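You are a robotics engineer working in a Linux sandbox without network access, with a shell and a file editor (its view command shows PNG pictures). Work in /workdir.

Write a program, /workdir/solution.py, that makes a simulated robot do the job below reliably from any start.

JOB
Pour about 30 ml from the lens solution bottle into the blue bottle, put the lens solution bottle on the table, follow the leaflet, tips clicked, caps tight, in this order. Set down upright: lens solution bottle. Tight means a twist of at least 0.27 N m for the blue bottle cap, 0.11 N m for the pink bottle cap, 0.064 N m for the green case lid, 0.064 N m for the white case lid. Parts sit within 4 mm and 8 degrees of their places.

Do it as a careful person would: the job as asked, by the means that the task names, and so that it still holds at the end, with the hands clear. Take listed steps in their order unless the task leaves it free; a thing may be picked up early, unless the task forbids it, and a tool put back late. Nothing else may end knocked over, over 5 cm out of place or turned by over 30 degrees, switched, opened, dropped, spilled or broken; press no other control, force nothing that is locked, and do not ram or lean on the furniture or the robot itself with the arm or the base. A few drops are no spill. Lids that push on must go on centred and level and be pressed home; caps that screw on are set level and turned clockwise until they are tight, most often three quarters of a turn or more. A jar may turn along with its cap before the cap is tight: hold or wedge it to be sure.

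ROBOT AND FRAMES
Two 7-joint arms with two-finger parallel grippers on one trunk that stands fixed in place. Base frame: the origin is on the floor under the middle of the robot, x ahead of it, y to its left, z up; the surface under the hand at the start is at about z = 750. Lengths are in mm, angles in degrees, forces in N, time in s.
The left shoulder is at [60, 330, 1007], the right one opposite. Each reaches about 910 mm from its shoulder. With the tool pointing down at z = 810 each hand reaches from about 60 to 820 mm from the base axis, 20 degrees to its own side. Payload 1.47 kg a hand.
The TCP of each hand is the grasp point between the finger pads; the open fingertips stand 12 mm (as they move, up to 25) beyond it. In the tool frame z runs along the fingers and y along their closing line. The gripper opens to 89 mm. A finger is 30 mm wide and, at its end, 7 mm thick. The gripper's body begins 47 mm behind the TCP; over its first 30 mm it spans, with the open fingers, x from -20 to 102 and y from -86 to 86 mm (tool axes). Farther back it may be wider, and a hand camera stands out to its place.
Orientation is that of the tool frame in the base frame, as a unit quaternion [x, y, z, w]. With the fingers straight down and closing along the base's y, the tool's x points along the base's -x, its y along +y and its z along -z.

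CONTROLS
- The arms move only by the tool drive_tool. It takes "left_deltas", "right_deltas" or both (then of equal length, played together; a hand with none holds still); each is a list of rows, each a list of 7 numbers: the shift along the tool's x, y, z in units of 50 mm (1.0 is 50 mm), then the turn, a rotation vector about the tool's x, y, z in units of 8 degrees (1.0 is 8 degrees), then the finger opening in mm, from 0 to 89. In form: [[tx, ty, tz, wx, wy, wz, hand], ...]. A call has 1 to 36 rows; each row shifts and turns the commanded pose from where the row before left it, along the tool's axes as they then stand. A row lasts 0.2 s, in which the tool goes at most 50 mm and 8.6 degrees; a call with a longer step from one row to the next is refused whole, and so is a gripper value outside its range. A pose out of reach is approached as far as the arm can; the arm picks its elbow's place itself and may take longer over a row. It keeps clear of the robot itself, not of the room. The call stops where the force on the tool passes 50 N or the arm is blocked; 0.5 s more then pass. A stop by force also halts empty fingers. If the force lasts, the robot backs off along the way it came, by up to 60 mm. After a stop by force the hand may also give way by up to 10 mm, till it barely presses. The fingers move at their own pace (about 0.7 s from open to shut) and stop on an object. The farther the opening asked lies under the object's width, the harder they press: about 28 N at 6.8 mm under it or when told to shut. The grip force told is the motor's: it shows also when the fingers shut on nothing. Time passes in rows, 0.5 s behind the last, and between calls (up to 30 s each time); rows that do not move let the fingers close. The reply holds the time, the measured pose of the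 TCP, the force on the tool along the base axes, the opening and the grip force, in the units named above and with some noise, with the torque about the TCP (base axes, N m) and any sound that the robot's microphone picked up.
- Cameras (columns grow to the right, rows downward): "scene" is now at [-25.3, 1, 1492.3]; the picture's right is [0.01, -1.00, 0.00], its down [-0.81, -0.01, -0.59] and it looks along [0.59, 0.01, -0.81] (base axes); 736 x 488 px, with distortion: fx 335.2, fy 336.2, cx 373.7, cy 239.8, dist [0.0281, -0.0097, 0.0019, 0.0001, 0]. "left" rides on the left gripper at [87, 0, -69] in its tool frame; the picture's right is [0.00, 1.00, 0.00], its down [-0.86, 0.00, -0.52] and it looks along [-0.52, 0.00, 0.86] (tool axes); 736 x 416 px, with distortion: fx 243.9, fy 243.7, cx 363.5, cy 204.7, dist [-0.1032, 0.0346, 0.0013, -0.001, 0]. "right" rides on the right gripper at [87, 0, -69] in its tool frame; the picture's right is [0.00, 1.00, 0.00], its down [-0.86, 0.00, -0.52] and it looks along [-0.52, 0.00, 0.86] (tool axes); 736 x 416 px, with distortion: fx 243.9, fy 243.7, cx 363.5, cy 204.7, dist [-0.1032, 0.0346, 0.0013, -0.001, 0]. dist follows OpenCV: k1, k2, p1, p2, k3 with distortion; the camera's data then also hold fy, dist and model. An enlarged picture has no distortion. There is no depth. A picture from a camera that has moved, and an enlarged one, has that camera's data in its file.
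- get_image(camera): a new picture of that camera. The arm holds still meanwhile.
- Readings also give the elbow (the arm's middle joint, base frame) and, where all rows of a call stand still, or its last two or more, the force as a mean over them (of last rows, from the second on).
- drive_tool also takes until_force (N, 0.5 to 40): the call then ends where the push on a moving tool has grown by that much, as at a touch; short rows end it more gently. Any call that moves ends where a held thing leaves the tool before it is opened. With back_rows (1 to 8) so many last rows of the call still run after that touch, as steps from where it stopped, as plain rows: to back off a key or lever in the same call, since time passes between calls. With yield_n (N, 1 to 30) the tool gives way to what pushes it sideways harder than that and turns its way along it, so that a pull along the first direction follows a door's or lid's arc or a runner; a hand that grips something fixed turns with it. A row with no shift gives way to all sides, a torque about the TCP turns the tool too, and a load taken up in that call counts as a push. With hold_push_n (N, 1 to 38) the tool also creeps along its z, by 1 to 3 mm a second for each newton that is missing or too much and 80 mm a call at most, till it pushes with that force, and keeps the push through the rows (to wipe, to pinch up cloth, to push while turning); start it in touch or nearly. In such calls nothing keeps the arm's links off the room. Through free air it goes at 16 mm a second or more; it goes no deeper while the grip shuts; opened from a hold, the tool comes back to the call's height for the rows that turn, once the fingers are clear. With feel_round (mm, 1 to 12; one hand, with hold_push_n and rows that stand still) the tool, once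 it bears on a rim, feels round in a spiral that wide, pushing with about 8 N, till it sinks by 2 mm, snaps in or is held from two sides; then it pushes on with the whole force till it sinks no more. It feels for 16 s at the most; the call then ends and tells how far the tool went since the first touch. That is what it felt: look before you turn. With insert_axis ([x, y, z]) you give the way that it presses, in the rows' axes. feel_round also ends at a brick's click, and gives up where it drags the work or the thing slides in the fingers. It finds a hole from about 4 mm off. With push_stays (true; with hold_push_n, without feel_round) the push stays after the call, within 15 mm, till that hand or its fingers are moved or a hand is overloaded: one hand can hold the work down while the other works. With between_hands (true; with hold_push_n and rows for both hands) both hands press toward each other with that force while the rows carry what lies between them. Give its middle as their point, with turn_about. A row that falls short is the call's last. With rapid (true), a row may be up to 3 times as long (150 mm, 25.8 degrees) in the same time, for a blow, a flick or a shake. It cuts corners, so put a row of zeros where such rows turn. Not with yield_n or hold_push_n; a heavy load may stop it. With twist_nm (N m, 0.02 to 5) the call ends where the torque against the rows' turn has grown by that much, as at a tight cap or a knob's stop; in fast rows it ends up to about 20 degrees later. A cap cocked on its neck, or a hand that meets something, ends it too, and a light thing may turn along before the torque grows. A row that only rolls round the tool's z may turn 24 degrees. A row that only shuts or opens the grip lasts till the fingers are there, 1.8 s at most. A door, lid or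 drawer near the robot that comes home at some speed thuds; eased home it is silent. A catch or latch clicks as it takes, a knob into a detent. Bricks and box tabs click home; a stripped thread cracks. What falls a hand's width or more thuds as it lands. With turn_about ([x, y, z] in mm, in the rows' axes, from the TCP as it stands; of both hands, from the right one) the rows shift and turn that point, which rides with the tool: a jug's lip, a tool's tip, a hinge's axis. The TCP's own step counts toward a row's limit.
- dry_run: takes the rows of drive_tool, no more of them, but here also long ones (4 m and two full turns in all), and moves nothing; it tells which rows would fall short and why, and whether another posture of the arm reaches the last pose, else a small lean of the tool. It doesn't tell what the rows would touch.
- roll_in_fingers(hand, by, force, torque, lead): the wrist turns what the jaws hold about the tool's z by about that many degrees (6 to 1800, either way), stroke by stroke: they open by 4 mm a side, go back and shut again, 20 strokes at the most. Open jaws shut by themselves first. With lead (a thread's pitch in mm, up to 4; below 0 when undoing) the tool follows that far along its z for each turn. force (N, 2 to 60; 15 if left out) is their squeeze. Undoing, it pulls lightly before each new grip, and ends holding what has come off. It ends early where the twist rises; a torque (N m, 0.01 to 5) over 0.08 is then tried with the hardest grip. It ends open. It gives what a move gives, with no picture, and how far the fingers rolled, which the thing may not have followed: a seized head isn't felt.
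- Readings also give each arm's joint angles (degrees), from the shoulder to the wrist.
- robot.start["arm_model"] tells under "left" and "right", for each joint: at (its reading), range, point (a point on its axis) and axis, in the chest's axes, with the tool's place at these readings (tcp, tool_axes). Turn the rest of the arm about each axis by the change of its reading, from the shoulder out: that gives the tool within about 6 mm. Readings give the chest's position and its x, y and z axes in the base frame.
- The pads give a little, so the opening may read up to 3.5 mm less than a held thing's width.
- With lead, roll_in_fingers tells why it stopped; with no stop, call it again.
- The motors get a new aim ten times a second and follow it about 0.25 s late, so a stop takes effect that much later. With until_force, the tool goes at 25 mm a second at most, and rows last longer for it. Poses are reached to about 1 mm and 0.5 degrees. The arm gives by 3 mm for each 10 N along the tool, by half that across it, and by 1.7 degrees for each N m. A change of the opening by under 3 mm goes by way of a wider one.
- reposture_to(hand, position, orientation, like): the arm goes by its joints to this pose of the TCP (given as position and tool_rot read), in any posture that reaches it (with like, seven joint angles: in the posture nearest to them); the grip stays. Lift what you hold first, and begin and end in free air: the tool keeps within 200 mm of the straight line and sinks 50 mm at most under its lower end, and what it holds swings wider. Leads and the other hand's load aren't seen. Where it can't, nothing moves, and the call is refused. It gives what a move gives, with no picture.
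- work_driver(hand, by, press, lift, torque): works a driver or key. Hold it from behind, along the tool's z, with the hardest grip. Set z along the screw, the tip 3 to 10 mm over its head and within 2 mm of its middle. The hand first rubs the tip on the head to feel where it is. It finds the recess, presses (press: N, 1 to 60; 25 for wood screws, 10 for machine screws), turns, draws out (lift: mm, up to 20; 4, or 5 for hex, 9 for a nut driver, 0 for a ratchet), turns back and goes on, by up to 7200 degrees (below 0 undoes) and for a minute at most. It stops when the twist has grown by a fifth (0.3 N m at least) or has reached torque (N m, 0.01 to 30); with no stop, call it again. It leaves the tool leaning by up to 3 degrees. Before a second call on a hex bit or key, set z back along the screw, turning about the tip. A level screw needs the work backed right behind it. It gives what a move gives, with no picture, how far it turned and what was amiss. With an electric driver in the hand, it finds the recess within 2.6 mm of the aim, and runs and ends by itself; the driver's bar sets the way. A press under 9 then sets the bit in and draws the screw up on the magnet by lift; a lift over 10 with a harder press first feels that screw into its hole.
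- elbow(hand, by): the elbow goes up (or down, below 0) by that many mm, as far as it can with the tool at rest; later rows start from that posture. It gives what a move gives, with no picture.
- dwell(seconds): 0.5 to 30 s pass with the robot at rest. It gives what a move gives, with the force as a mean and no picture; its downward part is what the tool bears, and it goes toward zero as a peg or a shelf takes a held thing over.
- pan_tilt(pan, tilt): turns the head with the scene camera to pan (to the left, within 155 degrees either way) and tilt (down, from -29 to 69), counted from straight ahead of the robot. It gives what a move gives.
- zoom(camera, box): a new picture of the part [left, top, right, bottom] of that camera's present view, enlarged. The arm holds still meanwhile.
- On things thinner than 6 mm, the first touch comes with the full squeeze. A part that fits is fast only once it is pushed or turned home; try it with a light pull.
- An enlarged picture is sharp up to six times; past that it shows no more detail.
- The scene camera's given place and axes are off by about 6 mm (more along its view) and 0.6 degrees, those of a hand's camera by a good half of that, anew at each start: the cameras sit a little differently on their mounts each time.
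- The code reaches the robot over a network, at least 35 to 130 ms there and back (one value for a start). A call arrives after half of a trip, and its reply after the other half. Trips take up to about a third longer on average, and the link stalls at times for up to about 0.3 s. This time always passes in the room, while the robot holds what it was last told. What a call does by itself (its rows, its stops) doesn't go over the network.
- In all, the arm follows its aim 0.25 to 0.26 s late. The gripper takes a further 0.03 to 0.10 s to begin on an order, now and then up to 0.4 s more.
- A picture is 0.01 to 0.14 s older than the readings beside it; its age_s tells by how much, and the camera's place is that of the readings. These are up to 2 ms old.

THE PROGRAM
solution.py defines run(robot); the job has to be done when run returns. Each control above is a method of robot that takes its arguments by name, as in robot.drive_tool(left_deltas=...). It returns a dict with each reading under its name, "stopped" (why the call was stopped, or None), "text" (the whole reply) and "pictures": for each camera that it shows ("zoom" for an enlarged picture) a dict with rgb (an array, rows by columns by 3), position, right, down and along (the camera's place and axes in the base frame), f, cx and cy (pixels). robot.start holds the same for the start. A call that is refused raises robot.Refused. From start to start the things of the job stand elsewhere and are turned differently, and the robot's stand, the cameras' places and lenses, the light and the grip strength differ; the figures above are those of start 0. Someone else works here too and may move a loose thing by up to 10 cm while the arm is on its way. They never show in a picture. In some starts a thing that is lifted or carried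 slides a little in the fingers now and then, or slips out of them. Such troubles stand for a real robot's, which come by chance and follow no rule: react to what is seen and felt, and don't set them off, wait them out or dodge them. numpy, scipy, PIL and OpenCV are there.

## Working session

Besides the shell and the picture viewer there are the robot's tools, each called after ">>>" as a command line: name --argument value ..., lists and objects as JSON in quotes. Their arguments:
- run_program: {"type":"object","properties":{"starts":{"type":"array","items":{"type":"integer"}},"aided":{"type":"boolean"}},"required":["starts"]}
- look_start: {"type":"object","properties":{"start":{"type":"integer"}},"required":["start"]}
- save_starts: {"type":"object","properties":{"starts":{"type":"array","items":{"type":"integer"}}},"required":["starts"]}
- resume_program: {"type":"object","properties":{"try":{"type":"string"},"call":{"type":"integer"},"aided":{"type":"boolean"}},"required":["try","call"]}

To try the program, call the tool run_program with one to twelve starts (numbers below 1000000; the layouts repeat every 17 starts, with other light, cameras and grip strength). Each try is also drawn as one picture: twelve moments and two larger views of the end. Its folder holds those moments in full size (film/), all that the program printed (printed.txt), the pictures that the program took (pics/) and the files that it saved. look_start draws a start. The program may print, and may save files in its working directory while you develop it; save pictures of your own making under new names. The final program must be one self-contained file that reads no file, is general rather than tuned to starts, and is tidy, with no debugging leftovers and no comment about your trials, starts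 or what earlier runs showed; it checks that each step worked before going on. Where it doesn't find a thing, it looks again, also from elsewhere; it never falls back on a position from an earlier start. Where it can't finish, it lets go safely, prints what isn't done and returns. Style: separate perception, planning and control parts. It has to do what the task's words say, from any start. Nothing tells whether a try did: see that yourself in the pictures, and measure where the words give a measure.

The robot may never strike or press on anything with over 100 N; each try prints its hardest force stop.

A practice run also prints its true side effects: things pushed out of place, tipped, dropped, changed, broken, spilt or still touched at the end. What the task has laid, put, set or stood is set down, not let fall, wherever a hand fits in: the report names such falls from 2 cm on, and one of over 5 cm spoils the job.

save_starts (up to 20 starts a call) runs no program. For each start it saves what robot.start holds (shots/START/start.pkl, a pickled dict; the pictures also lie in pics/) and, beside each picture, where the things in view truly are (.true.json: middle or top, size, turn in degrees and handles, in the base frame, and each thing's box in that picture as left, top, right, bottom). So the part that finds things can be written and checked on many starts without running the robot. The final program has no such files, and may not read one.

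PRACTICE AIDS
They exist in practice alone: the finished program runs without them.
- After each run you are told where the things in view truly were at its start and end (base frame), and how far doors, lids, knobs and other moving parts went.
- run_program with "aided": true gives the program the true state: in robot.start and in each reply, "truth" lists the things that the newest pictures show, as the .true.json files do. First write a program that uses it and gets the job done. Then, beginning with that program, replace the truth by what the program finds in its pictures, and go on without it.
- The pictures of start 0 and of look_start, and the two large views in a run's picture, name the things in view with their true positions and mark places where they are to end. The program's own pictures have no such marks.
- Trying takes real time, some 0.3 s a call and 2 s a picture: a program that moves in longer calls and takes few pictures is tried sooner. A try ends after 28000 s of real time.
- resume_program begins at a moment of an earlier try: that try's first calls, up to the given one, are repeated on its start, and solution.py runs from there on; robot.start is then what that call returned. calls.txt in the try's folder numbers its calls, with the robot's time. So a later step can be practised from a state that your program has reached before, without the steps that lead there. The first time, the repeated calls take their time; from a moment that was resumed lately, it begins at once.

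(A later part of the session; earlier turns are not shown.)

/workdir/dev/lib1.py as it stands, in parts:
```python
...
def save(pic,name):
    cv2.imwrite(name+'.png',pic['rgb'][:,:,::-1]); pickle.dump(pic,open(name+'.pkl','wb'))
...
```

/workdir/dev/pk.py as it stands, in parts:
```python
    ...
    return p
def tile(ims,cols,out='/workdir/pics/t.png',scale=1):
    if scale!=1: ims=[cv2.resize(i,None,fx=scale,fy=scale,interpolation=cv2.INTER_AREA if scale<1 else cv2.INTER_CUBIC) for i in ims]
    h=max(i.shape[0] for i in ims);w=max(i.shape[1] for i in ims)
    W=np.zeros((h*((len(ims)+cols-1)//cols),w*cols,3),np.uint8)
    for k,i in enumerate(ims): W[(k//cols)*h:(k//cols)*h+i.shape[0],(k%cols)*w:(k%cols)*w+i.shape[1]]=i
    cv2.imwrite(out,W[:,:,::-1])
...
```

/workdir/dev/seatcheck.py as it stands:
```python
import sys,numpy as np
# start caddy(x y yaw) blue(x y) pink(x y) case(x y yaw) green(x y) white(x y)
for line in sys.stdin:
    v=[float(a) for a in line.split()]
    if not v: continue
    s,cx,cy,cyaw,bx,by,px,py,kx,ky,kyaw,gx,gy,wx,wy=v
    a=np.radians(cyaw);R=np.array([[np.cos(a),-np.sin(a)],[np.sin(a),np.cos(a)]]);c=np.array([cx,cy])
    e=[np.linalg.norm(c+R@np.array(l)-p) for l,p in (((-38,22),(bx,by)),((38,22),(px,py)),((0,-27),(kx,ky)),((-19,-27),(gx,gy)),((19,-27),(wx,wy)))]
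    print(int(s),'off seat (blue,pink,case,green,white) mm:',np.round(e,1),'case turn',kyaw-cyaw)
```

View /workdir/runs/048_start101/film.png

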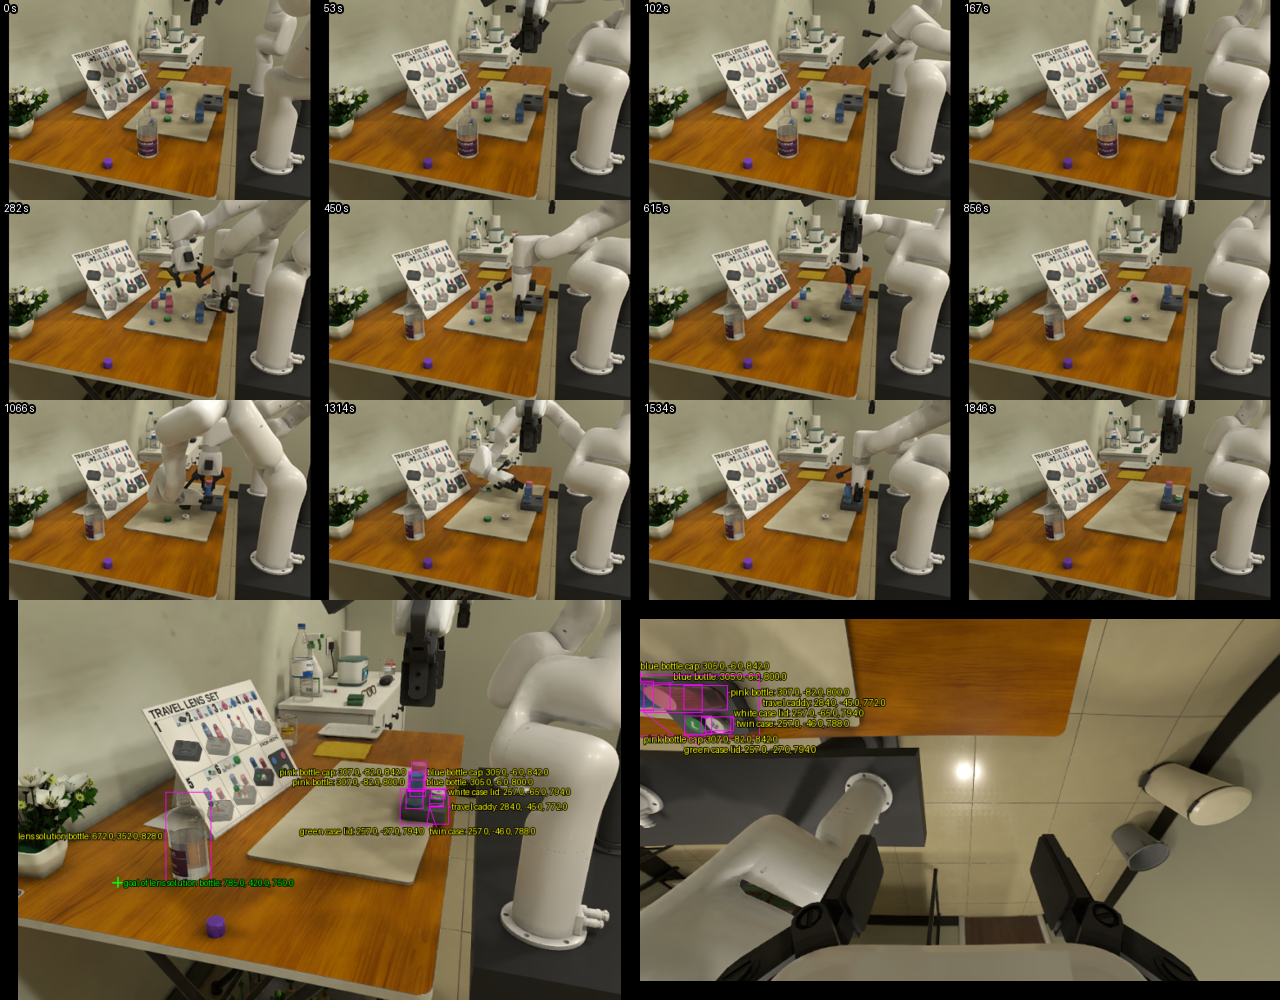

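>>> run_program --starts '[112,113,114,115,116,129,130,131,132,133,146,117]' --aided false

```text
start 112: the program ran to its end; ended at 1896 s after 1317 calls; force stops 0; side effects: none; picture: runs/049_start112/film.png
truly, at the start (base frame, mm): lens solution bottle middle [498.0, 467.0, 828.0], turned 84.0 degrees; blue bottle middle [330.0, -29.0, 796.0], turned 151.0 degrees; table top [715.0, 130.0, 750.0], turned -90.0 degrees; travel caddy middle [419.0, -11.0, 772.0], turned -90.0 degrees; pink bottle middle [318.0, 73.0, 796.0], turned -7.0 degrees; twin case middle [538.0, 181.0, 767.0], turned -45.0 degrees; blue dropper tip middle [274.0, 206.0, 758.0], turned 130.0 degrees; blue bottle cap middle [530.0, 75.0, 775.0], turned 47.0 degrees; pink dropper tip middle [345.0, -280.0, 770.0], turned 144.0 degrees; pink bottle cap middle [622.0, 42.0, 775.0], turned 137.0 degrees; green case lid middle [577.0, -117.0, 764.0], turned 176.0 degrees; white case lid middle [480.0, -249.0, 764.0], turned 74.0 degrees; cream work board middle [474.0, -11.0, 754.0], turned -90.0 degrees
truly, at the end (base frame, mm): lens solution bottle middle [703.0, 400.0, 828.0], turned 67.0 degrees; blue bottle middle [444.0, 26.0, 800.0], turned 168.0 degrees; table top [715.0, 130.0, 750.0], turned -90.0 degrees; travel caddy middle [421.0, -12.0, 772.0], turned -91.0 degrees; pink bottle middle [442.0, -50.0, 800.0], turned -20.0 degrees; twin case middle [394.0, -11.0, 788.0], turned -93.0 degrees; blue dropper tip middle [444.0, 26.0, 843.0], turned -79.0 degrees; blue bottle cap middle [444.0, 26.0, 842.0], turned -66.0 degrees; pink dropper tip middle [442.0, -50.0, 843.0], turned 171.0 degrees; pink bottle cap middle [442.0, -50.0, 842.0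], turned 45.0 degrees; green case lid middle [395.0, 8.0, 794.0], turned -29.0 degrees; white case lid middle [393.0, -30.0, 794.0], turned 92.0 degrees
truly, parts that move: lens solution bottle flip lid turns from 0 (shut) to 150 (open) degrees: -0 at the start, -0 to -0 on the way, -0 at the end; kitchen scale tare button slides from 0 (shut) to 2 (open) mm: -0 at the start, -0 to -0 on the way, -0 at the end
The blue bottle holds 30 ml by its level and 33 ml by weight.
Could not seat the blue tip at attempt 1: the blue tip does not rest as it seemed to
Could not seat the blue tip at attempt 2: the blue tip slipped out of the fingers
The blue tip has clicked.
The pink tip has clicked.
The blue cap is tight at 0.44 N m, after 482 degrees.
The pink cap is tight at 0.68 N m, after 454 degrees.
The green lid is tight at 0.29 N m, after 288 degrees.
The white lid is tight at 0.29 N m, after 270 degrees.
The job is done.

start 113: the program ran to its end; ended at 1522 s after 1074 calls; force stops 0; side effects: none; picture: runs/049_start113/film.png
truly, at the start (base frame, mm): lens solution bottle middle [523.0, 463.0, 828.0], turned 23.0 degrees; blue bottle middle [607.0, 362.0, 796.0], turned 87.0 degrees; table top [765.0, 130.0, 750.0], turned -90.0 degrees; travel caddy middle [444.0, 57.0, 772.0], turned 161.0 degrees; pink bottle middle [657.0, 90.0, 796.0], turned -77.0 degrees; twin case middle [625.0, 189.0, 767.0], turned 127.0 degrees; blue dropper tip middle [398.0, 156.0, 770.0], turned 11.0 degrees; blue bottle cap middle [533.0, 330.0, 775.0], turned 179.0 degrees; pink dropper tip middle [606.0, -204.0, 770.0], turned -176.0 degrees; pink bottle cap middle [373.0, -184.0, 775.0], turned -155.0 degrees; green case lid middle [604.0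, -124.0, 764.0], turned 100.0 degrees; white case lid middle [563.0, 75.0, 764.0], turned -121.0 degrees; cream work board middle [533.0, 46.0, 754.0], turned -90.0 degrees
truly, at the end (base frame, mm): lens solution bottle middle [767.0, 448.0, 828.0], turned 53.0 degrees; blue bottle middle [472.0, 26.0, 800.0], turned 67.0 degrees; travel caddy middle [443.0, 60.0, 772.0], turned 161.0 degrees; pink bottle middle [401.0, 51.0, 800.0], turned -89.0 degrees; twin case middle [452.0, 85.0, 788.0], turned 159.0 degrees; blue dropper tip middle [472.0, 26.0, 843.0], turned 12.0 degrees; pink dropper tip middle [401.0, 51.0, 843.0], turned -178.0 degrees; pink bottle cap middle [401.0, 51.0, 842.0], turned 113.0 degrees; green case lid middle [470.0, 78.0, 794.0], turned 149.0 degrees; white case lid middle [435.0, 92.0, 794.0], turned -33.0 degrees
truly, parts that move: lens solution bottle flip lid turns from 0 (shut) to 150 (open) degrees: -0 at the start, -0 to -0 on the way, -0 at the end
The blue bottle holds 28 ml by its level and 32 ml by weight.
The blue tip has clicked.
The pink tip has clicked.
The blue cap is tight at 0.43 N m, after 444 degrees.
The pink cap is tight at 0.61 N m, after 453 degrees.
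The green lid is tight at 0.22 N m, after 282 degrees.
The white lid is tight at 0.16 N m, after 279 degrees.
The job is done.

start 114: the program ran to its end; ended at 1809 s after 1318 calls; force stops 0; side effects: none; picture: runs/049_start114/film.png
truly, at the start (base frame, mm): lens solution bottle middle [534.0, 370.0, 828.0], turned 122.0 degrees; blue bottle middle [593.0, 122.0, 796.0], turned -20.0 degrees; table top [765.0, 30.0, 750.0], turned -90.0 degrees; travel caddy middle [426.0, -85.0, 772.0], turned -130.0 degrees; pink bottle middle [537.0, -342.0, 796.0], turned 14.0 degrees; twin case middle [615.0, -66.0, 767.0], turned -21.0 degrees; blue dropper tip middle [648.0, 33.0, 770.0], turned -58.0 degrees; blue bottle cap middle [557.0, 191.0, 775.0], turned -73.0 degrees; pink dropper tip middle [633.0, -299.0, 770.0], turned 110.0 degrees; pink bottle cap middle [611.0, -155.0, 775.0], turned 147.0 degrees; green case lid middle [401.0, 117.0, 764.0], turned -20.0 degrees; white case lid middle [464.0, -310.0, 764.0], turned 43.0 degrees; cream work board middle [534.0, -85.0, 754.0], turned -89.0 degrees
truly, at the end (base frame, mm): lens solution bottle middle [766.0, 336.0, 828.0], turned 72.0 degrees; blue bottle middle [467.0, -70.0, 800.0], turned 1.0 degrees; table top [765.0, 30.0, 750.0], turned -90.0 degrees; travel caddy middle [425.0, -84.0, 772.0], turned -131.0 degrees; pink bottle middle [417.0, -127.0, 800.0], turned 63.0 degrees; twin case middle [405.0, -66.0, 788.0], turned -133.0 degrees; blue dropper tip middle [467.0, -70.0, 843.0], turned -64.0 degrees; blue bottle cap middle [467.0, -70.0, 842.0], turned -162.0 degrees; pink dropper tip middle [417.0, -127.0, 843.0], turned 109.0 degrees; pink bottle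 cap middle [417.0, -127.0, 842.0], turned 59.0 degrees; green case lid middle [418.0, -52.0, 794.0], turned 97.0 degrees; white case lid middle [392.0, -80.0, 794.0], turned -157.0 degrees
truly, parts that move: lens solution bottle flip lid turns from 0 (shut) to 150 (open) degrees: -0 at the start, -0 to -0 on the way, -0 at the end
The blue bottle holds 29 ml by its level and 34 ml by weight.
Could not seat the blue bottle at attempt 1: the blue bottle slipped out of the fingers
The blue tip has clicked.
The pink tip has clicked.
The blue cap is tight at 0.43 N m, after 449 degrees.
The pink cap is tight at 0.22 N m, after 447 degrees.
The green lid is tight at 0.24 N m, after 282 degrees.
The white lid is tight at 0.18 N m, after 277 degrees.
The job is done.

start 115: the program ran to its end; ended at 1597 s after 1170 calls; force stops 0; side effects: none; picture: runs/049_start115/film.png
truly, at the start (base frame, mm): lens solution bottle middle [409.0, 348.0, 828.0], turned -49.0 degrees; blue bottle middle [576.0, -11.0, 796.0], turned -14.0 degrees; table top [665.0, 30.0, 750.0], turned -90.0 degrees; travel caddy middle [360.0, -129.0, 772.0], turned -177.0 degrees; pink bottle middle [438.0, 4.0, 796.0], turned 12.0 degrees; twin case middle [523.0, -207.0, 767.0], turned -169.0 degrees; blue dropper tip middle [291.0, 199.0, 770.0], turned -151.0 degrees; blue bottle cap middle [420.0, 218.0, 775.0], turned 163.0 degrees; pink dropper tip middle [383.0, -288.0, 770.0], turned 25.0 degrees; pink bottle cap middle [461.0, -349.0, 775.0], turned 9.0 degrees; green case lid middle [324.0, -2.0, 764.0], turned 42.0 degrees; white case lid middle [523.0, 48.0, 764.0], turned 86.0 degrees
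truly, at the end (base frame, mm): lens solution bottle middle [654.0, 320.0, 828.0], turned -139.0 degrees; blue bottle middle [398.0, -150.0, 800.0], turned -15.0 degrees; table top [665.0, 30.0, 750.0], turned -90.0 degrees; travel caddy middle [360.0, -128.0, 772.0], turned -179.0 degrees; pink bottle middle [323.0, -152.0, 800.0], turned 22.0 degrees; twin case middle [360.0, -102.0, 788.0], turned -179.0 degrees; blue dropper tip middle [398.0, -150.0, 843.0], turned -151.0 degrees; blue bottle cap middle [398.0, -150.0, 842.0], turned 77.0 degrees; pink bottle cap middle [323.0, -152.0, 842.0], turned -82.0 degrees; green case lid middle [379.0, -101.0, 794.0], turned 109.0 degrees; white case lid middle [341.0, -102.0, 794.0], turned -165.0 degrees
truly, parts that move: lens solution bottle flip lid turns from 0 (shut) to 150 (open) degrees: -0 at the start, -0 to -0 on the way, -0 at the end
The blue bottle holds 30 ml by its level and 27 ml by weight.
The blue tip has clicked.
The pink tip has clicked.
The blue cap is tight at 0.48 N m, after 445 degrees.
The pink cap is tight at 0.43 N m, after 452 degrees.
The green lid is tight at 0.24 N m, after 293 degrees.
The white lid is tight at 0.30 N m, after 281 degrees.
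The job is done.

start 116: the program ran to its end; ended at 1890 s after 1427 calls; force stops 0; side effects: none; picture: runs/049_start116/film.png
truly, at the start (base frame, mm): lens solution bottle middle [398.0, 319.0, 828.0], turned 125.0 degrees; blue bottle middle [263.0, 9.0, 796.0], turned -84.0 degrees; table top [665.0, -20.0, 750.0], turned -90.0 degrees; travel caddy middle [353.0, -125.0, 772.0], turned -91.0 degrees; pink bottle middle [253.0, -177.0, 796.0], turned 16.0 degrees; twin case middle [519.0, -135.0, 767.0], turned -173.0 degrees; blue dropper tip middle [504.0, 59.0, 770.0], turned -109.0 degrees; blue bottle cap middle [536.0, 6.0, 775.0], turned 44.0 degrees; pink dropper tip middle [318.0, -241.0, 770.0], turned -58.0 degrees; pink bottle cap middle [295.0, -317.0, 775.0], turned 96.0 degrees; green case lid middle [505.0, -306.0, 764.0], turned 18.0 degrees; white case lid middle [446.0, -122.0, 764.0], turned -31.0 degrees; cream work board middle [408.0, -126.0, 754.0], turned -91.0 degrees
truly, at the end (base frame, mm): lens solution bottle middle [637.0, 271.0, 828.0], turned 46.0 degrees; blue bottle middle [373.0, -91.0, 800.0], turned -46.0 degrees; table top [665.0, -20.0, 750.0], turned -90.0 degrees; travel caddy middle [351.0, -129.0, 772.0], turned -91.0 degrees; pink bottle middle [373.0, -168.0, 800.0], turned -28.0 degrees; twin case middle [324.0, -129.0, 788.0], turned -92.0 degrees; blue bottle cap middle [373.0, -91.0, 842.0], turned -36.0 degrees; pink dropper tip middle [373.0, -168.0, 843.0], turned -61.0 degrees; pink bottle cap middle [373.0, -168.0, 842.0], turned 97.0 degrees; green case lid middle [325.0, -110.0, 794.0], turned 176.0 degrees; white case lid middle [323.0, -148.0, 794.0],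 turned -22.0 degrees
truly, parts that move: lens solution bottle flip lid turns from 0 (shut) to 150 (open) degrees: -0 at the start, -0 to -0 on the way, -0 at the end
The blue bottle holds 28 ml by its level and 23 ml by weight.
The blue tip has clicked.
The pink tip has clicked.
Could not seat the blue cap at attempt 1: the blue cap is not where it was
Could not seat the pink cap at attempt 1: the right arm cannot reach
The blue cap is tight at 0.44 N m, after 446 degrees.
The pink cap is tight at 0.30 N m, after 450 degrees.
The green lid is tight at 0.22 N m, after 282 degrees.
The white lid is tight at 0.33 N m, after 279 degrees.
The job is done.

start 129: the program ran to its end; ended at 1815 s after 1247 calls; force stops 0; side effects: none; picture: runs/049_start129/film.png
truly, at the start (base frame, mm): lens solution bottle middle [498.0, 467.0, 828.0], turned 84.0 degrees; blue bottle middle [330.0, -29.0, 796.0], turned 151.0 degrees; table top [715.0, 130.0, 750.0], turned -90.0 degrees; travel caddy middle [419.0, -11.0, 772.0], turned -90.0 degrees; pink bottle middle [318.0, 73.0, 796.0], turned -7.0 degrees; twin case middle [538.0, 181.0, 767.0], turned -45.0 degrees; blue dropper tip middle [274.0, 206.0, 758.0], turned 130.0 degrees; blue bottle cap middle [530.0, 75.0, 775.0], turned 47.0 degrees; pink dropper tip middle [345.0, -280.0, 770.0], turned 144.0 degrees; pink bottle cap middle [622.0, 42.0, 775.0], turned 137.0 degrees; green case lid middle [577.0, -117.0, 764.0], turned 176.0 degrees; white case lid middle [480.0, -249.0, 764.0], turned 74.0 degrees; cream work board middle [474.0, -11.0, 754.0], turned -90.0 degrees
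truly, at the end (base frame, mm): lens solution bottle middle [702.0, 400.0, 828.0], turned 78.0 degrees; blue bottle middle [441.0, 27.0, 800.0], turned -168.0 degrees; table top [715.0, 130.0, 750.0], turned -90.0 degrees; travel caddy middle [419.0, -12.0, 772.0], turned -90.0 degrees; pink bottle middle [441.0, -50.0, 800.0], turned -90.0 degrees; twin case middle [392.0, -13.0, 788.0], turned -91.0 degrees; blue dropper tip middle [441.0, 27.0, 843.0], turned -16.0 degrees; blue bottle cap middle [441.0, 27.0, 842.0], turned -33.0 degrees; pink dropper tip middle [441.0, -50.0, 843.0], turned 161.0 degrees; pink bottle cap middle [441.0, -50.0, 842.0], turned 44.0 degrees; green case lid middle [392.0, 6.0, 794.0], turned -24.0 degrees; white case lid middle [391.0, -32.0, 794.0], turned 94.0 degrees
truly, parts that move: lens solution bottle flip lid turns from 0 (shut) to 150 (open) degrees: -0 at the start, -0 to -0 on the way, -0 at the end
The blue bottle holds 29 ml by its level and 28 ml by weight.
Could not seat the blue tip at attempt 1: the blue tip does not rest as it seemed to
The blue tip has clicked.
The pink tip has clicked.
The blue cap is tight at 0.43 N m, after 444 degrees.
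The pink cap is tight at 0.32 N m, after 452 degrees.
The green lid is tight at 0.31 N m, after 286 degrees.
The white lid is tight at 0.17 N m, after 272 degrees.
The job is done.

start 130: the program ran to its end; ended at 1539 s after 1097 calls; force stops 0; side effects: none; picture: runs/049_start130/film.png
truly, at the start (base frame, mm): lens solution bottle middle [523.0, 463.0, 828.0], turned 23.0 degrees; blue bottle middle [607.0, 362.0, 796.0], turned 87.0 degrees; table top [765.0, 130.0, 750.0], turned -90.0 degrees; travel caddy middle [444.0, 57.0, 772.0], turned 161.0 degrees; pink bottle middle [657.0, 90.0, 796.0], turned -77.0 degrees; twin case middle [625.0, 189.0, 767.0], turned 127.0 degrees; blue dropper tip middle [398.0, 156.0, 770.0], turned 11.0 degrees; blue bottle cap middle [533.0, 330.0, 775.0], turned 179.0 degrees; pink dropper tip middle [606.0, -204.0, 770.0], turned -176.0 degrees; pink bottle cap middle [373.0, -184.0, 775.0], turned -155.0 degrees; green case lid middle [604.0, -124.0, 764.0], turned 100.0 degrees; white case lid middle [563.0, 75.0, 764.0], turned -121.0 degrees
truly, at the end (base frame, mm): lens solution bottle middle [766.0, 447.0, 828.0], turned 52.0 degrees; blue bottle middle [469.0, 24.0, 800.0], turned 62.0 degrees; table top [765.0, 130.0, 750.0], turned -90.0 degrees; travel caddy middle [442.0, 58.0, 772.0], turned 159.0 degrees; pink bottle middle [399.0, 51.0, 800.0], turned -89.0 degrees; twin case middle [452.0, 83.0, 788.0], turned 157.0 degrees; blue dropper tip middle [469.0, 24.0, 843.0], turned 6.0 degrees; pink dropper tip middle [399.0, 51.0, 843.0], turned -179.0 degrees; pink bottle cap middle [399.0, 51.0, 842.0], turned 111.0 degrees; green case lid middle [469.0, 76.0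, 794.0], turned 146.0 degrees; white case lid middle [434.0, 91.0, 794.0], turned -32.0 degrees
truly, parts that move: lens solution bottle flip lid turns from 0 (shut) to 150 (open) degrees: -0 at the start, -0 to -0 on the way, -0 at the end; outlet switch turns from -6 (shut) to 6 (open) degrees: -6 at the start, -6 to -6 on the way, -6 at the end
The blue bottle holds 29 ml by its level and 30 ml by weight.
The blue tip has clicked.
The pink tip has clicked.
The blue cap is tight at 0.46 N m, after 445 degrees.
The pink cap is tight at 0.52 N m, after 452 degrees.
The green lid is tight at 0.25 N m, after 285 degrees.
The white lid is tight at 0.30 N m, after 274 degrees.
The job is done.

start 131: the program ran to its end; ended at 1552 s after 1088 calls; force stops 0; side effects: none; picture: runs/049_start131/film.png
truly, at the start (base frame, mm): lens solution bottle middle [534.0, 370.0, 828.0], turned 122.0 degrees; blue bottle middle [593.0, 122.0, 796.0], turned -20.0 degrees; table top [765.0, 30.0, 750.0], turned -90.0 degrees; travel caddy middle [426.0, -85.0, 772.0], turned -130.0 degrees; pink bottle middle [537.0, -342.0, 796.0], turned 14.0 degrees; twin case middle [615.0, -66.0, 767.0], turned -21.0 degrees; blue dropper tip middle [648.0, 33.0, 770.0], turned -58.0 degrees; blue bottle cap middle [557.0, 191.0, 775.0], turned -73.0 degrees; pink dropper tip middle [633.0, -299.0, 770.0], turned 110.0 degrees; pink bottle cap middle [611.0, -155.0, 775.0], turned 147.0 degrees; green case lid middle [401.0, 117.0, 764.0], turned -20.0 degrees; white case lid middle [464.0, -310.0, 764.0], turned 43.0 degrees
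truly, at the end (base frame, mm): lens solution bottle middle [767.0, 319.0, 828.0], turned 62.0 degrees; blue bottle middle [467.0, -72.0, 800.0], turned -21.0 degrees; table top [765.0, 30.0, 750.0], turned -90.0 degrees; travel caddy middle [426.0, -86.0, 772.0], turned -132.0 degrees; pink bottle middle [418.0, -129.0, 800.0], turned 33.0 degrees; twin case middle [406.0, -68.0, 788.0], turned -132.0 degrees; blue bottle cap middle [467.0, -72.0, 842.0], turned -158.0 degrees; pink dropper tip middle [418.0, -129.0, 843.0], turned 80.0 degrees; pink bottle cap middle [418.0, -129.0, 842.0], turned 28.0 degrees; green case lid middle [419.0, -53.0, 794.0], turned 97.0 degrees; white case lid middle [394.0, -82.0, 794.0], turned -159.0 degrees
truly, parts that move: lens solution bottle flip lid turns from 0 (shut) to 150 (open) degrees: -0 at the start, -0 to -0 on the way, -0 at the end
The blue bottle holds 30 ml by its level and 33 ml by weight.
The blue tip has clicked.
The pink tip has clicked.
The blue cap is tight at 0.43 N m, after 445 degrees.
The pink cap is tight at 0.72 N m, after 479 degrees.
The green lid is tight at 0.32 N m, after 282 degrees.
The white lid is tight at 0.34 N m, after 278 degrees.
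The job is done.

start 132: the program ran to its end; ended at 1900 s after 1387 calls; force stops 0; side effects: none; picture: runs/049_start132/film.png
truly, at the start (base frame, mm): lens solution bottle middle [409.0, 348.0, 828.0], turned -49.0 degrees; blue bottle middle [576.0, -11.0, 796.0], turned -14.0 degrees; table top [665.0, 30.0, 750.0], turned -90.0 degrees; travel caddy middle [360.0, -129.0, 772.0], turned -177.0 degrees; pink bottle middle [438.0, 4.0, 796.0], turned 12.0 degrees; twin case middle [523.0, -207.0, 767.0], turned -169.0 degrees; blue dropper tip middle [291.0, 199.0, 770.0], turned -151.0 degrees; blue bottle cap middle [420.0, 218.0, 775.0], turned 163.0 degrees; pink dropper tip middle [383.0, -288.0, 770.0], turned 25.0 degrees; pink bottle cap middle [461.0, -349.0, 775.0], turned 9.0 degrees; green case lid middle [324.0, -2.0, 764.0], turned 42.0 degrees; white case lid middle [523.0, 48.0, 764.0], turned 86.0 degrees; cream work board middle [426.0, -97.0, 754.0], turned -90.0 degrees
truly, at the end (base frame, mm): lens solution bottle middle [656.0, 320.0, 828.0], turned -139.0 degrees; blue bottle middle [400.0, -149.0, 800.0], turned -10.0 degrees; table top [665.0, 30.0, 750.0], turned -90.0 degrees; travel caddy middle [361.0, -126.0, 772.0], turned 179.0 degrees; pink bottle middle [323.0, -147.0, 800.0], turned 19.0 degrees; twin case middle [362.0, -99.0, 788.0], turned 177.0 degrees; blue bottle cap middle [400.0, -149.0, 842.0], turned 77.0 degrees; pink bottle cap middle [323.0, -147.0, 842.0], turned -85.0 degrees; green case lid middle [381.0, -100.0, 794.0], turned 107.0 degrees; white case lid middle [343.0, -98.0, 794.0], turned -167.0 degrees
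truly, parts that move: lens solution bottle flip lid turns from 0 (shut) to 150 (open) degrees: -0 at the start, -0 to -0 on the way, -0 at the end
The blue bottle holds 29 ml by its level and 29 ml by weight.
The blue tip has clicked.
Could not seat the pink tip at attempt 1: the pink tip is not where it was
The pink tip has clicked.
The blue cap is tight at 0.44 N m, after 444 degrees.
The pink cap is tight at 0.39 N m, after 452 degrees.
Could not tighten the green lid at attempt 1: the fingers met something at the green lid
The green lid is tight at 0.27 N m, after 285 degrees.
The white lid is tight at 0.27 N m, after 280 degrees.
The job is done.

start 133: the program ran to its end; ended at 1620 s after 1182 calls; force stops 0; side effects: none; picture: runs/049_start133/film.png
truly, at the start (base frame, mm): lens solution bottle middle [398.0, 319.0, 828.0], turned 125.0 degrees; blue bottle middle [263.0, 9.0, 796.0], turned -84.0 degrees; table top [665.0, -20.0, 750.0], turned -90.0 degrees; travel caddy middle [353.0, -125.0, 772.0], turned -91.0 degrees; pink bottle middle [253.0, -177.0, 796.0], turned 16.0 degrees; twin case middle [519.0, -135.0, 767.0], turned -173.0 degrees; blue dropper tip middle [504.0, 59.0, 770.0], turned -109.0 degrees; blue bottle cap middle [536.0, 6.0, 775.0], turned 44.0 degrees; pink dropper tip middle [318.0, -241.0, 770.0], turned -58.0 degrees; pink bottle cap middle [295.0, -317.0, 775.0], turned 96.0 degrees; green case lid middle [505.0, -306.0, 764.0], turned 18.0 degrees; white case lid middle [446.0, -122.0, 764.0], turned -31.0 degrees; cream work board middle [408.0, -126.0, 754.0], turned -91.0 degrees
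truly, at the end (base frame, mm): lens solution bottle middle [653.0, 273.0, 828.0], turned 25.0 degrees; blue bottle middle [375.0, -92.0, 800.0], turned -46.0 degrees; travel caddy middle [351.0, -129.0, 772.0], turned -93.0 degrees; pink bottle middle [371.0, -168.0, 800.0], turned -58.0 degrees; twin case middle [324.0, -128.0, 788.0], turned -95.0 degrees; blue bottle cap middle [375.0, -92.0, 842.0], turned -41.0 degrees; pink dropper tip middle [371.0, -168.0, 843.0], turned -63.0 degrees; pink bottle cap middle [371.0, -168.0, 842.0], turned 22.0 degrees; green case lid middle [326.0, -109.0, 794.0], turned 173.0 degrees; white case lid middle [323.0, -147.0, 794.0], turned -24.0 degrees
truly, parts that move: lens solution bottle flip lid turns from 0 (shut) to 150 (open) degrees: -0 at the start, -0 to -0 on the way, -0 at the end
The blue bottle holds 29 ml by its level and 26 ml by weight.
The blue tip has clicked.
The pink tip has clicked.
The blue cap is tight at 0.43 N m, after 446 degrees.
The pink cap is tight at 0.67 N m, after 479 degrees.
The green lid is tight at 0.14 N m, after 288 degrees.
The white lid is tight at 0.22 N m, after 276 degrees.
The job is done.

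start 146: the program ran to its end; ended at 2275 s after 1730 calls; force stops 0; side effects: none; picture: runs/049_start146/film.png
truly, at the start (base frame, mm): lens solution bottle middle [498.0, 467.0, 828.0], turned 84.0 degrees; blue bottle middle [330.0, -29.0, 796.0], turned 151.0 degrees; table top [715.0, 130.0, 750.0], turned -90.0 degrees; travel caddy middle [419.0, -11.0, 772.0], turned -90.0 degrees; pink bottle middle [318.0, 73.0, 796.0], turned -7.0 degrees; twin case middle [538.0, 181.0, 767.0], turned -45.0 degrees; blue dropper tip middle [274.0, 206.0, 758.0], turned 130.0 degrees; blue bottle cap middle [530.0, 75.0, 775.0], turned 47.0 degrees; pink dropper tip middle [345.0, -280.0, 770.0], turned 144.0 degrees; pink bottle cap middle [622.0, 42.0, 775.0], turned 137.0 degrees; green case lid middle [577.0, -117.0, 764.0], turned 176.0 degrees; white case lid middle [480.0, -249.0, 764.0], turned 74.0 degrees
truly, at the end (base frame, mm): lens solution bottle middle [701.0, 382.0, 828.0], turned 76.0 degrees; blue bottle middle [441.0, 28.0, 800.0], turned -46.0 degrees; table top [715.0, 130.0, 750.0], turned -90.0 degrees; travel caddy middle [419.0, -10.0, 772.0], turned -89.0 degrees; pink bottle middle [442.0, -48.0, 800.0], turned -44.0 degrees; twin case middle [393.0, -11.0, 788.0], turned -90.0 degrees; blue bottle cap middle [441.0, 28.0, 842.0], turned -33.0 degrees; pink bottle cap middle [442.0, -48.0, 842.0], turned 48.0 degrees; green case lid middle [392.0, 8.0, 794.0], turned -104.0 degrees; white case lid middle [393.0, -30.0, 794.0], turned 93.0 degrees
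truly, parts that move: lens solution bottle flip lid turns from 0 (shut) to 150 (open) degrees: -0 at the start, -0 to -0 on the way, -0 at the end
The blue bottle holds 27 ml by its level and 27 ml by weight.
Could not seat the blue bottle at attempt 1: the blue bottle does not go in
Could not seat the blue tip at attempt 1: the blue tip does not rest as it seemed to
The blue tip has clicked.
The pink tip has clicked.
The blue cap is tight at 0.43 N m, after 445 degrees.
The pink cap is tight at 0.23 N m, after 452 degrees.
Could not seat the green lid at attempt 1: the green lid does not go in
The green lid is tight at 0.26 N m, after 287 degrees.
The white lid is tight at 0.15 N m, after 271 degrees.
The job is done.

start 117: the program ran to its end; ended at 2014 s after 1417 calls; force stops 0; side effects: none; picture: runs/049_start117/film.png
truly, at the start (base frame, mm): lens solution bottle middle [442.0, 316.0, 828.0], turned 160.0 degrees; blue bottle middle [332.0, -196.0, 796.0], turned -91.0 degrees; table top [715.0, -20.0, 750.0], turned -90.0 degrees; travel caddy middle [380.0, -67.0, 772.0], turned -16.0 degrees; pink bottle middle [571.0, -245.0, 796.0], turned -146.0 degrees; twin case middle [595.0, 25.0, 767.0], turned -105.0 degrees; blue dropper tip middle [335.0, 44.0, 770.0], turned -15.0 degrees; blue bottle cap middle [585.0, -143.0, 775.0], turned -162.0 degrees; pink dropper tip middle [524.0, -85.0, 770.0], turned -176.0 degrees; pink bottle cap middle [318.0, -287.0, 775.0], turned 54.0 degrees; green case lid middle [319.0, 136.0, 764.0], turned -21.0 degrees; white case lid middle [425.0, -229.0, 764.0], turned -39.0 degrees; cream work board middle [477.0, -93.0, 754.0], turned -92.0 degrees
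truly, at the end (base frame, mm): lens solution bottle middle [719.0, 303.0, 828.0], turned 90.0 degrees; blue bottle middle [352.0, -34.0, 800.0], turned -97.0 degrees; table top [715.0, -20.0, 750.0], turned -90.0 degrees; travel caddy middle [381.0, -67.0, 772.0], turned -17.0 degrees; pink bottle middle [424.0, -57.0, 800.0], turned -178.0 degrees; twin case middle [374.0, -93.0, 788.0], turned -19.0 degrees; blue bottle cap middle [352.0, -34.0, 842.0], turned 102.0 degrees; pink dropper tip middle [424.0, -56.0, 843.0], turned 164.0 degrees; pink bottle cap middle [424.0, -56.0, 842.0], turned 32.0 degrees; green case lid middle [356.0, -87.0, 794.0], turned 16.0 degrees; white case lid middle [392.0, -99.0, 794.0], turned 49.0 degrees
truly, parts that move: lens solution bottle flip lid turns from 0 (shut) to 150 (open) degrees: -0 at the start, -0 to -0 on the way, -0 at the end
The blue bottle holds 30 ml by its level and 24 ml by weight.
Could not seat the blue bottle at attempt 1: the blue bottle does not go in
The blue tip has clicked.
The pink tip has clicked.
Could not seat the pink cap at attempt 1: the right arm cannot reach
Could not seat the pink cap at attempt 2: the right arm cannot reach
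The blue cap is tight at 0.43 N m, after 458 degrees.
The pink cap is tight at 0.67 N m, after 480 degrees.
The green lid is tight at 0.31 N m, after 282 degrees.
The white lid is tight at 0.30 N m, after 281 degrees.
The job is done.
```

View /workdir/runs/049_start113/film.png

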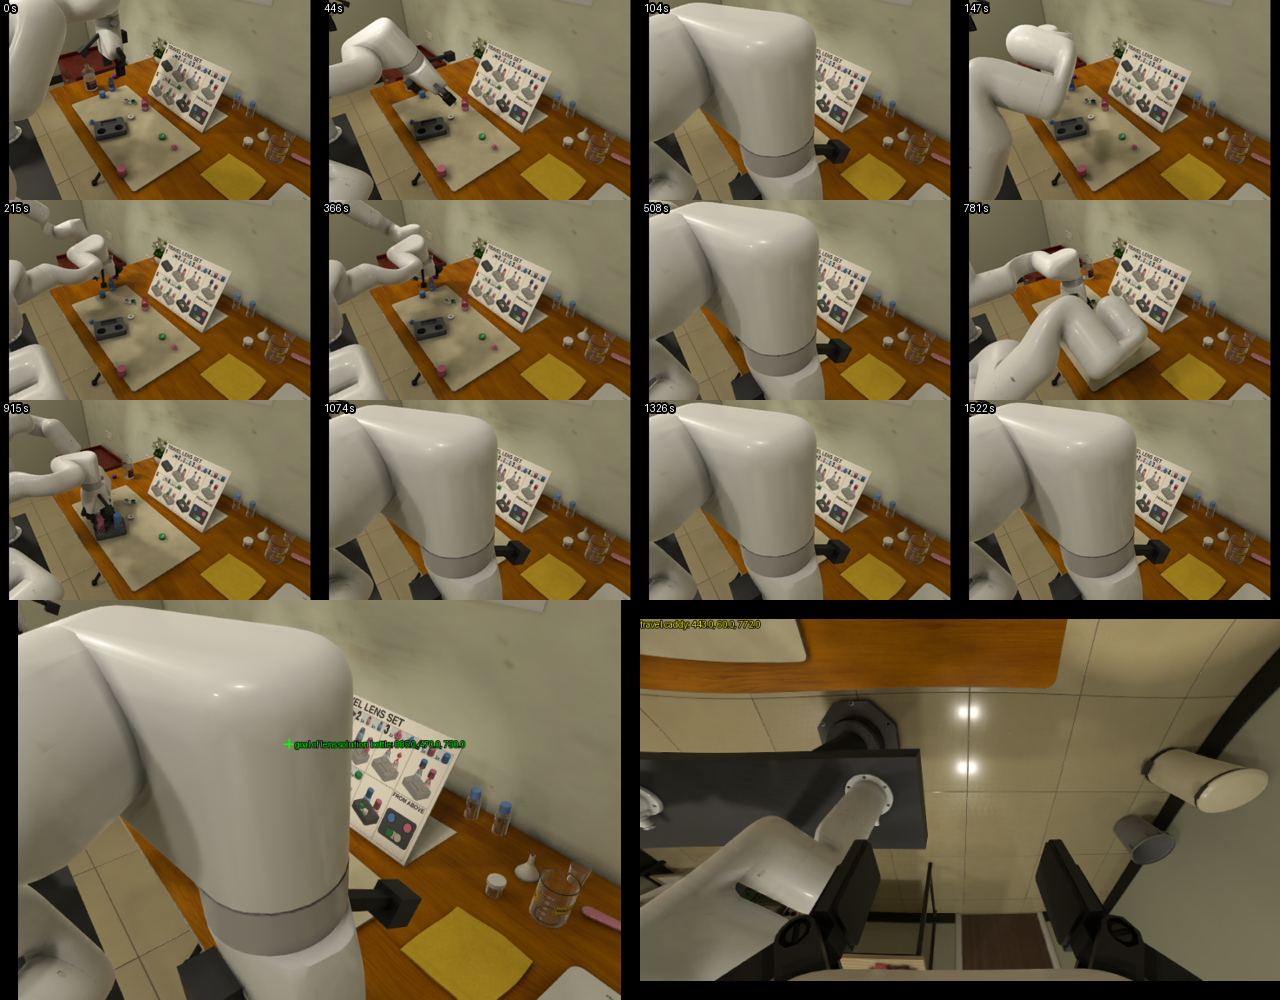

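```bash
cd /workdir; python3 dev/seatcheck.py <<'E'
112 421 -12 -91 444 26 442 -50 394 -11 -93 395 8 393 -30
113 443 60 161 472 26 401 51 452 85 159 470 78 435 92
114 425 -84 -131 467 -70 417 -127 405 -66 -133 418 -52 392 -80
115 360 -128 -179 398 -150 323 -152 360 -102 -179 379 -101 341 -102
116 351 -129 -91 373 -91 373 -168 324 -129 -92 325 -110 323 -148
129 419 -12 -90 441 27 441 -50 392 -13 -91 392 6 391 -32
130 442 58 159 469 24 399 51 452 83 157 469 76 434 91
131 426 -86 -132 467 -72 418 -129 406 -68 -132 419 -53 394 -82
132 361 -126 179 400 -149 323 -147 362 -99 177 381 -100 343 -98
133 351 -129 -93 375 -92 371 -168 324 -128 -95 326 -109 323 -147
146 419 -10 -89 441 28 442 -48 393 -11 -90 392 8 393 -30
117 381 -67 -17 352 -34 424 -57 374 -93 -19 356 -87 392 -99
E
ls runs/049_start117; ls runs/049_start117/film; for s in 113 130 114; do ls runs/049_start$s/pics | grep png | tail -5 | tr '\n' ' '; echo; done; ls runs/049_start117/pics | grep png | tr '\n' ' ' | sed 's/.png//g;s/_zoom/z/g' | cut -c1-2500; cat dev/dbg.py | head -70
```

```text
112 off seat (blue,pink,case,green,white) mm: [0.5 0.5 0.5 0.9 0.9] case turn -2.0
113 off seat (blue,pink,case,green,white) mm: [0.9 1.2 0.6 1.4 1.2] case turn -2.0
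114 off seat (blue,pink,case,green,white) mm: [0.5 0.3 0.5 0.9 0.6] case turn -2.0
115 off seat (blue,pink,case,green,white) mm: [0.8 1.5 1.1 0.6 0.8] case turn 0.0
116 off seat (blue,pink,case,green,white) mm: [0.8 0.9 0.5 0.8 0.8] case turn -1.0
129 off seat (blue,pink,case,green,white) mm: [1.  0.  1.  1.  1.4] case turn -1.0
130 off seat (blue,pink,case,green,white) mm: [0.6 0.4 0.4 0.6 1. ] case turn -2.0
131 off seat (blue,pink,case,green,white) mm: [0.9 1.1 0.1 0.9 0.8] case turn 0.0
132 off seat (blue,pink,case,green,white) mm: [1.4 0.5 0.5 0.9 0.9] case turn -2.0
133 off seat (blue,pink,case,green,white) mm: [0.2 0.1 0.4 1.  0.4] case turn -2.0
146 off seat (blue,pink,case,green,white) mm: [0.8 0.5 1.1 0.6 0.9] case turn -1.0
117 off seat (blue,pink,case,green,white) mm: [1.2 0.2 0.9 1.1 1. ] case turn -2.0
calls.txt
film
film.png
pics
printed.txt
solution.py
00_0s.png
01_53s.png
02_115s.png
03_184s.png
04_307s.png
05_489s.png
06_670s.png
07_874s.png
08_1082s.png
09_1337s.png
10_1647s.png
11_2014s.png
963_zoom.png 964_zoom.png 974_zoom.png 982_zoom.png 993_zoom.png 
981_zoom.png 984_zoom.png 990_zoom.png 991_zoom.png 999_zoom.png 
623_zoom.png 865_zoom.png 889_zoom.png 898_zoom.png 989_zoom.png 
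000_left 000_right 000_scene 008_left 015_left 021_left 032_right 038_right 044_right 055z 062z 068z 075z 081z 092z 099z 105z 1083z 1102z 1106z 1109z 1115z 1116z 1128z 112z 1138z 1142z 1147z 1153z 1154z 1162z 1171z 118z 1272z 1282z 1291z 1295z 1299z 1305z 1306z 1312z 1325z 132z 1335z 1433z 1442z 1449z 1457z 1465z 1473z 1481z 156z 159_left 161z 163_left 166z 168_left 180_left 183z 185z 187z 189z 191z 193z 195z 197z 199z 201z 203z 205z 207z 209z 211z 213z 216z 218z 220z 222z 224z 226z 228z 230z 232z 234z 236z 238z 240z 251z 252z 253z 260_left 270z 279z 284z 293z 299z 300z 311z 317z 327z 337z 348z 359z 370z 378_left 383_left 388_right 389z 398z 407z 411z 417z 423z 424z 433z 442z 446z 451z 457z 458z 468z 478z 482z 488z 495z 496z 506z 516z 520z 524z 530z 531z 543z 554z 558z 563z 569z 570z 580z 591z 602_left 607_left 612_left 622_right 627_right 632_right 643z 654_left 659_left 664_left 674_right 679_right 684_right 694z 698z 703z 710z 711z 723z 744z 756z 894z 923z 932z 


import pickle,time
np.set_printoptions(precision=2,suppress=True,linewidth=200)
TN={'caddy':'travel caddy','case':'twin case','lens bottle':'lens solution bottle','blue bottle':'blue bottle','pink bottle':'pink bottle','blue cap':'blue bottle cap','pink cap':'pink bottle cap','blue tip':'blue dropper tip','pink tip':'pink dropper tip','green lid':'green case lid','white lid':'white case lid'}
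SKIP=('time','left_','right_','chest','head')
def notes(rep): return [l[:150] for l in rep['text'].split('\n') if not l.startswith(SKIP) and 'joints allow' not in l and not l.startswith(('pictures','truth'))]
class D: t=0;n=0;truth={};last=None;calls=0;file=None;keep=True
def log(*a):
    D.file=D.file or open('log.txt','w');print('%4.0f c%d'%(D.t,D.calls),*a,file=D.file,flush=True)
class Spy:
    def __init__(s,robot): s.r=robot;s.start=robot.start;s.Refused=robot.Refused
    def __getattr__(s,k):
        def call(**kw):
            rep=getattr(s.r,k)(**kw);D.calls+=1;D.t=rep.get('time',D.t)
            if rep.get('truth'): D.truth={t['name']:t for t in rep['truth']};watch(k,rep)
            if k not in('zoom','get_image','dry_run'):
                n=[x for x in notes(rep) if 'changed by as much' not in x and 'twist' not in x and 'torque' not in x]
                if n and k!='dwell': log('   !',k,*n)
            return rep
        return call
def watch(k,rep):
    J=getattr(D,'job',None)
    if not J or k not in('zoom','get_image'): return
    held=[h.load.name for h in J.hands.values() if h.load]
    for n,t in D.truth.items():
        if 'centre' not in t or 'tilt' not in t: continue
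        c=np.array(t['centre']);o=D.old.get(n);D.old[n]=(c,t['tilt'])
        if n in [TN[x] for x in held]: D.old[n]=None
        elif o and (np.linalg.norm(c-o[0])>2.5 or abs(t['tilt']-o[1])>5) and not(n[-3:] in('cap','lid') and np.linalg.norm(c-o[0])<5): log('   MOVED',n,o[0],'->',c,'tilt',t['tilt'])
D.old={}
def tr(name):
    t=D.truth.get(TN.get(name));return t and (np.array(t['centre']),t['yaw'],t['tilt'])
def cmp(thing):
    t=tr(thing.name)
    return 'm%.2f'%thing.match+(' at %s err %s lean %.0f/%d'%(thing.middle,thing.middle-t[0],thing.lean,t[2])+('' if thing.shape.round else ' yaw %.1f'%wrap(thing.yaw-t[1])) if t else ' at %s'%thing.middle)
def plain(t): return t and (t.name,t.p,t.R,t.match)
def wrap_fn(cls,name,after=None,before=None):
    f=getattr(cls,name) if cls else globals()[name]
    def g(*a,**k):
        if before: before(*a,**k)
        try: r=f(*a,**k)
        except Setback as e:
            if not getattr(e,'told',0): log('   SETBACK in',name,e);e.told=1
            raise
        if after: after(r,*a,**k)
        return r
    setattr(cls,name,g) if cls else globals().__setitem__(name,g)
def keep(view,hand,picture):
    D.n+=1;J=D.job
    pickle.dump({**picture,'rgb':None,'png':cv2.imencode('.png',picture['rgb'][:,:,::-1])[1],'tcp':hand.p,'R':hand.R,'width':hand.width,'hand':hand.name,'truth':list(D.truth.values()),'t':D.t,
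      'camera':(hand.camera.board_colour,hand.camera.shift,hand.camera.twist),'things':[plain(t) for t in J.world.others()] if J.world else [],'load':plain(hand.load),
      'other':(lambda o:(o.p,o.R,o.width,plain(o.load),o.stance.spheres()))(J.other(hand))},open('v%03d.pk'%D.n,'wb'))
def keep2(view,hand,picture): keep(view,hand,{**picture,'position':view.given_eye,**dict(zip(('right','down','along'),view.given_axes))})
wrap_fn(Hand,'view_of',keep2)
wrap_fn(Handling,'__init__',lambda r,s,robot:setattr(D,'job',s))
wrap_fn(Arm,'shortfall',lambda r,h,p:r and log('  veto',r[:120]))
wrap_fn(None,'locate',lambda r,t,v,reach:log(' v%d'%D.n,'see',t.name,cmp(r),'moved %.1f'%flat_distance(r.p,t.p)))
def loadlog(r,s,h):
    t=tr(h.load.name);log(' v%d'%D.n,'load',h.load.name,r,D.fit,'true',t and h.R.T@(t[0]-h.held.middle),t and 'lean %.0f/%d'%(h.held.lean,t[2]),'w',h.width)
wrap_fn(Handling,'check_load',loadlog)
wrap_fn(None,'slid_down',lambda r,h,v:setattr(D,'fit','m%.2f/%.2f s%.1f'%(r.match,h.match,h.p[2]-r.p[2])))
wrap_fn(None,'track_glass',lambda r,h,v,R:setattr(D,'fit','m%.2f %s'%(r.match,R.T@(r.top-h.top))))
wrap_fn(None,'locate_loose',lambda r,t,*a:abs(r.lean-t.lean)>5 and log('  refit',cmp(r)))
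wrap_fn(Handling,'survey',lambda r,s,a:log('survey',*['%s %s/%.2f'%(n,'%.0f'%flat_distance(t.middle,tr(n)[0]) if tr(n) else '?',t.match) for n,t in s.world.things.items()],len(s.world.clutter)))
wrap_fn(Handling,'calibrate_camera',lambda r,s,h:log('cal',h.name,h.camera.shift,h.camera.twist,cmp(s.world.things['caddy'])))
wrap_fn(Handling,'take',None,lambda s,c,n:log('take',n,c and '%s h%.0f t%.0f cost %.1f'%(c.end.chain.name,c.end.pose.heading,c.end.pose.tilt,c.cost)))
wrap_fn(Handling,'close_on',lambda r,s,h,t:h.load is None and t.name not in s.world.seated and log('  grip',h.width,h.reply[h.name+'_grip_force'],h.force))
wrap_fn(Handling,'put_down',None,lambda s,h,t:log('put_down',h.load.name))
wrap_fn(Arm,'touch',lambda r,h,g,*a,**k:log('  touch',r,'short',h.p-g.p,'F',h.force))
```

```bash
cd /workdir; cat > dev/mm.py <<'E'
# mm.py cols run:first-last | run:-n ... -> pics/t.png (the program's own pictures)
import sys,glob,os,numpy as np,cv2
from PIL import Image
cols=int(sys.argv[1]);tiles=[];W=1400//cols;H=W*3//4
for a in sys.argv[2:]:
    r,sel=a.split(':');r=r.replace('_','_start')
    fs=sorted(glob.glob(f'/workdir/runs/{r}/pics/*.png'),key=lambda f:int(os.path.basename(f).split('_')[0]))
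    n=lambda f:int(os.path.basename(f).split('_')[0])
    if sel.startswith('-'): fs=fs[int(sel):]
    else:
        lo,hi=map(int,sel.split('-'));fs=[f for f in fs if lo<=n(f)<=hi]
    for f in fs:
        im=Image.open(f).convert('RGB');im.thumbnail((W,H));t=np.zeros((H,W,3),np.uint8);t[:im.height,:im.width]=np.array(im)
        cv2.putText(t,f'{r[9:]}:{n(f)}',(2,14),0,0.5,(255,255,0),1);tiles.append(t)
while len(tiles)%cols: tiles.append(tiles[0]*0)
Image.fromarray(np.vstack([np.hstack(tiles[i:i+cols]) for i in range(0,len(tiles),cols)])).save('/workdir/pics/t.png')
E
python3 dev/mm.py 6 049_113:-6 049_130:-6 049_114:255-345 049_117:575-760; sed -n '585,603p;715,760p' runs/049_start117/calls.txt | tr '\n' ';'
```

```text
585 906.4 s drive_tool;586 915.2 s dry_run;587 915.5 s dry_run;588 916.0 s dry_run;589 922.6 s drive_tool;590 923.7 s dwell;591 923.9 s zoom;592 924.8 s drive_tool;593 926.8 s drive_tool;594 928.6 s drive_tool;595 928.8 s dry_run;596 935.9 s drive_tool;597 937.3 s drive_tool;598 937.4 s dry_run;599 937.5 s dry_run;600 941.1 s drive_tool;601 942.2 s dwell;602 942.4 s get_image;603 942.6 s dry_run;715 1110.0 s drive_tool;716 1110.8 s drive_tool;717 1111.6 s drive_tool;718 1112.5 s drive_tool;719 1113.3 s drive_tool;720 1114.1 s drive_tool;721 1114.9 s drive_tool;722 1115.7 s drive_tool;723 1116.6 s drive_tool;724 1117.4 s drive_tool;725 1118.2 s drive_tool;726 1119.0 s drive_tool;727 1119.9 s drive_tool;728 1120.7 s drive_tool;729 1121.5 s drive_tool;730 1122.4 s drive_tool;731 1123.3 s drive_tool;732 1124.1 s drive_tool;733 1124.9 s drive_tool;734 1125.8 s drive_tool;735 1126.6 s drive_tool;736 1127.4 s drive_tool;737 1128.2 s drive_tool;738 1129.1 s drive_tool;739 1129.9 s drive_tool;740 1130.7 s drive_tool;741 1131.5 s drive_tool;742 1132.4 s drive_tool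;743 1133.2 s drive_tool;744 1134.2 s drive_tool;745 1135.1 s drive_tool;746 1135.9 s drive_tool;747 1136.7 s drive_tool;748 1137.6 s drive_tool;749 1138.4 s drive_tool;750 1139.2 s drive_tool;751 1140.0 s drive_tool;752 1140.9 s drive_tool;753 1141.8 s drive_tool;754 1142.6 s drive_tool;755 1143.5 s drive_tool;756 1144.3 s drive_tool;757 1146.0 s drive_tool;758 1149.0 s drive_tool;759 1150.2 s drive_tool;760 1151.1 s drive_tool;
```

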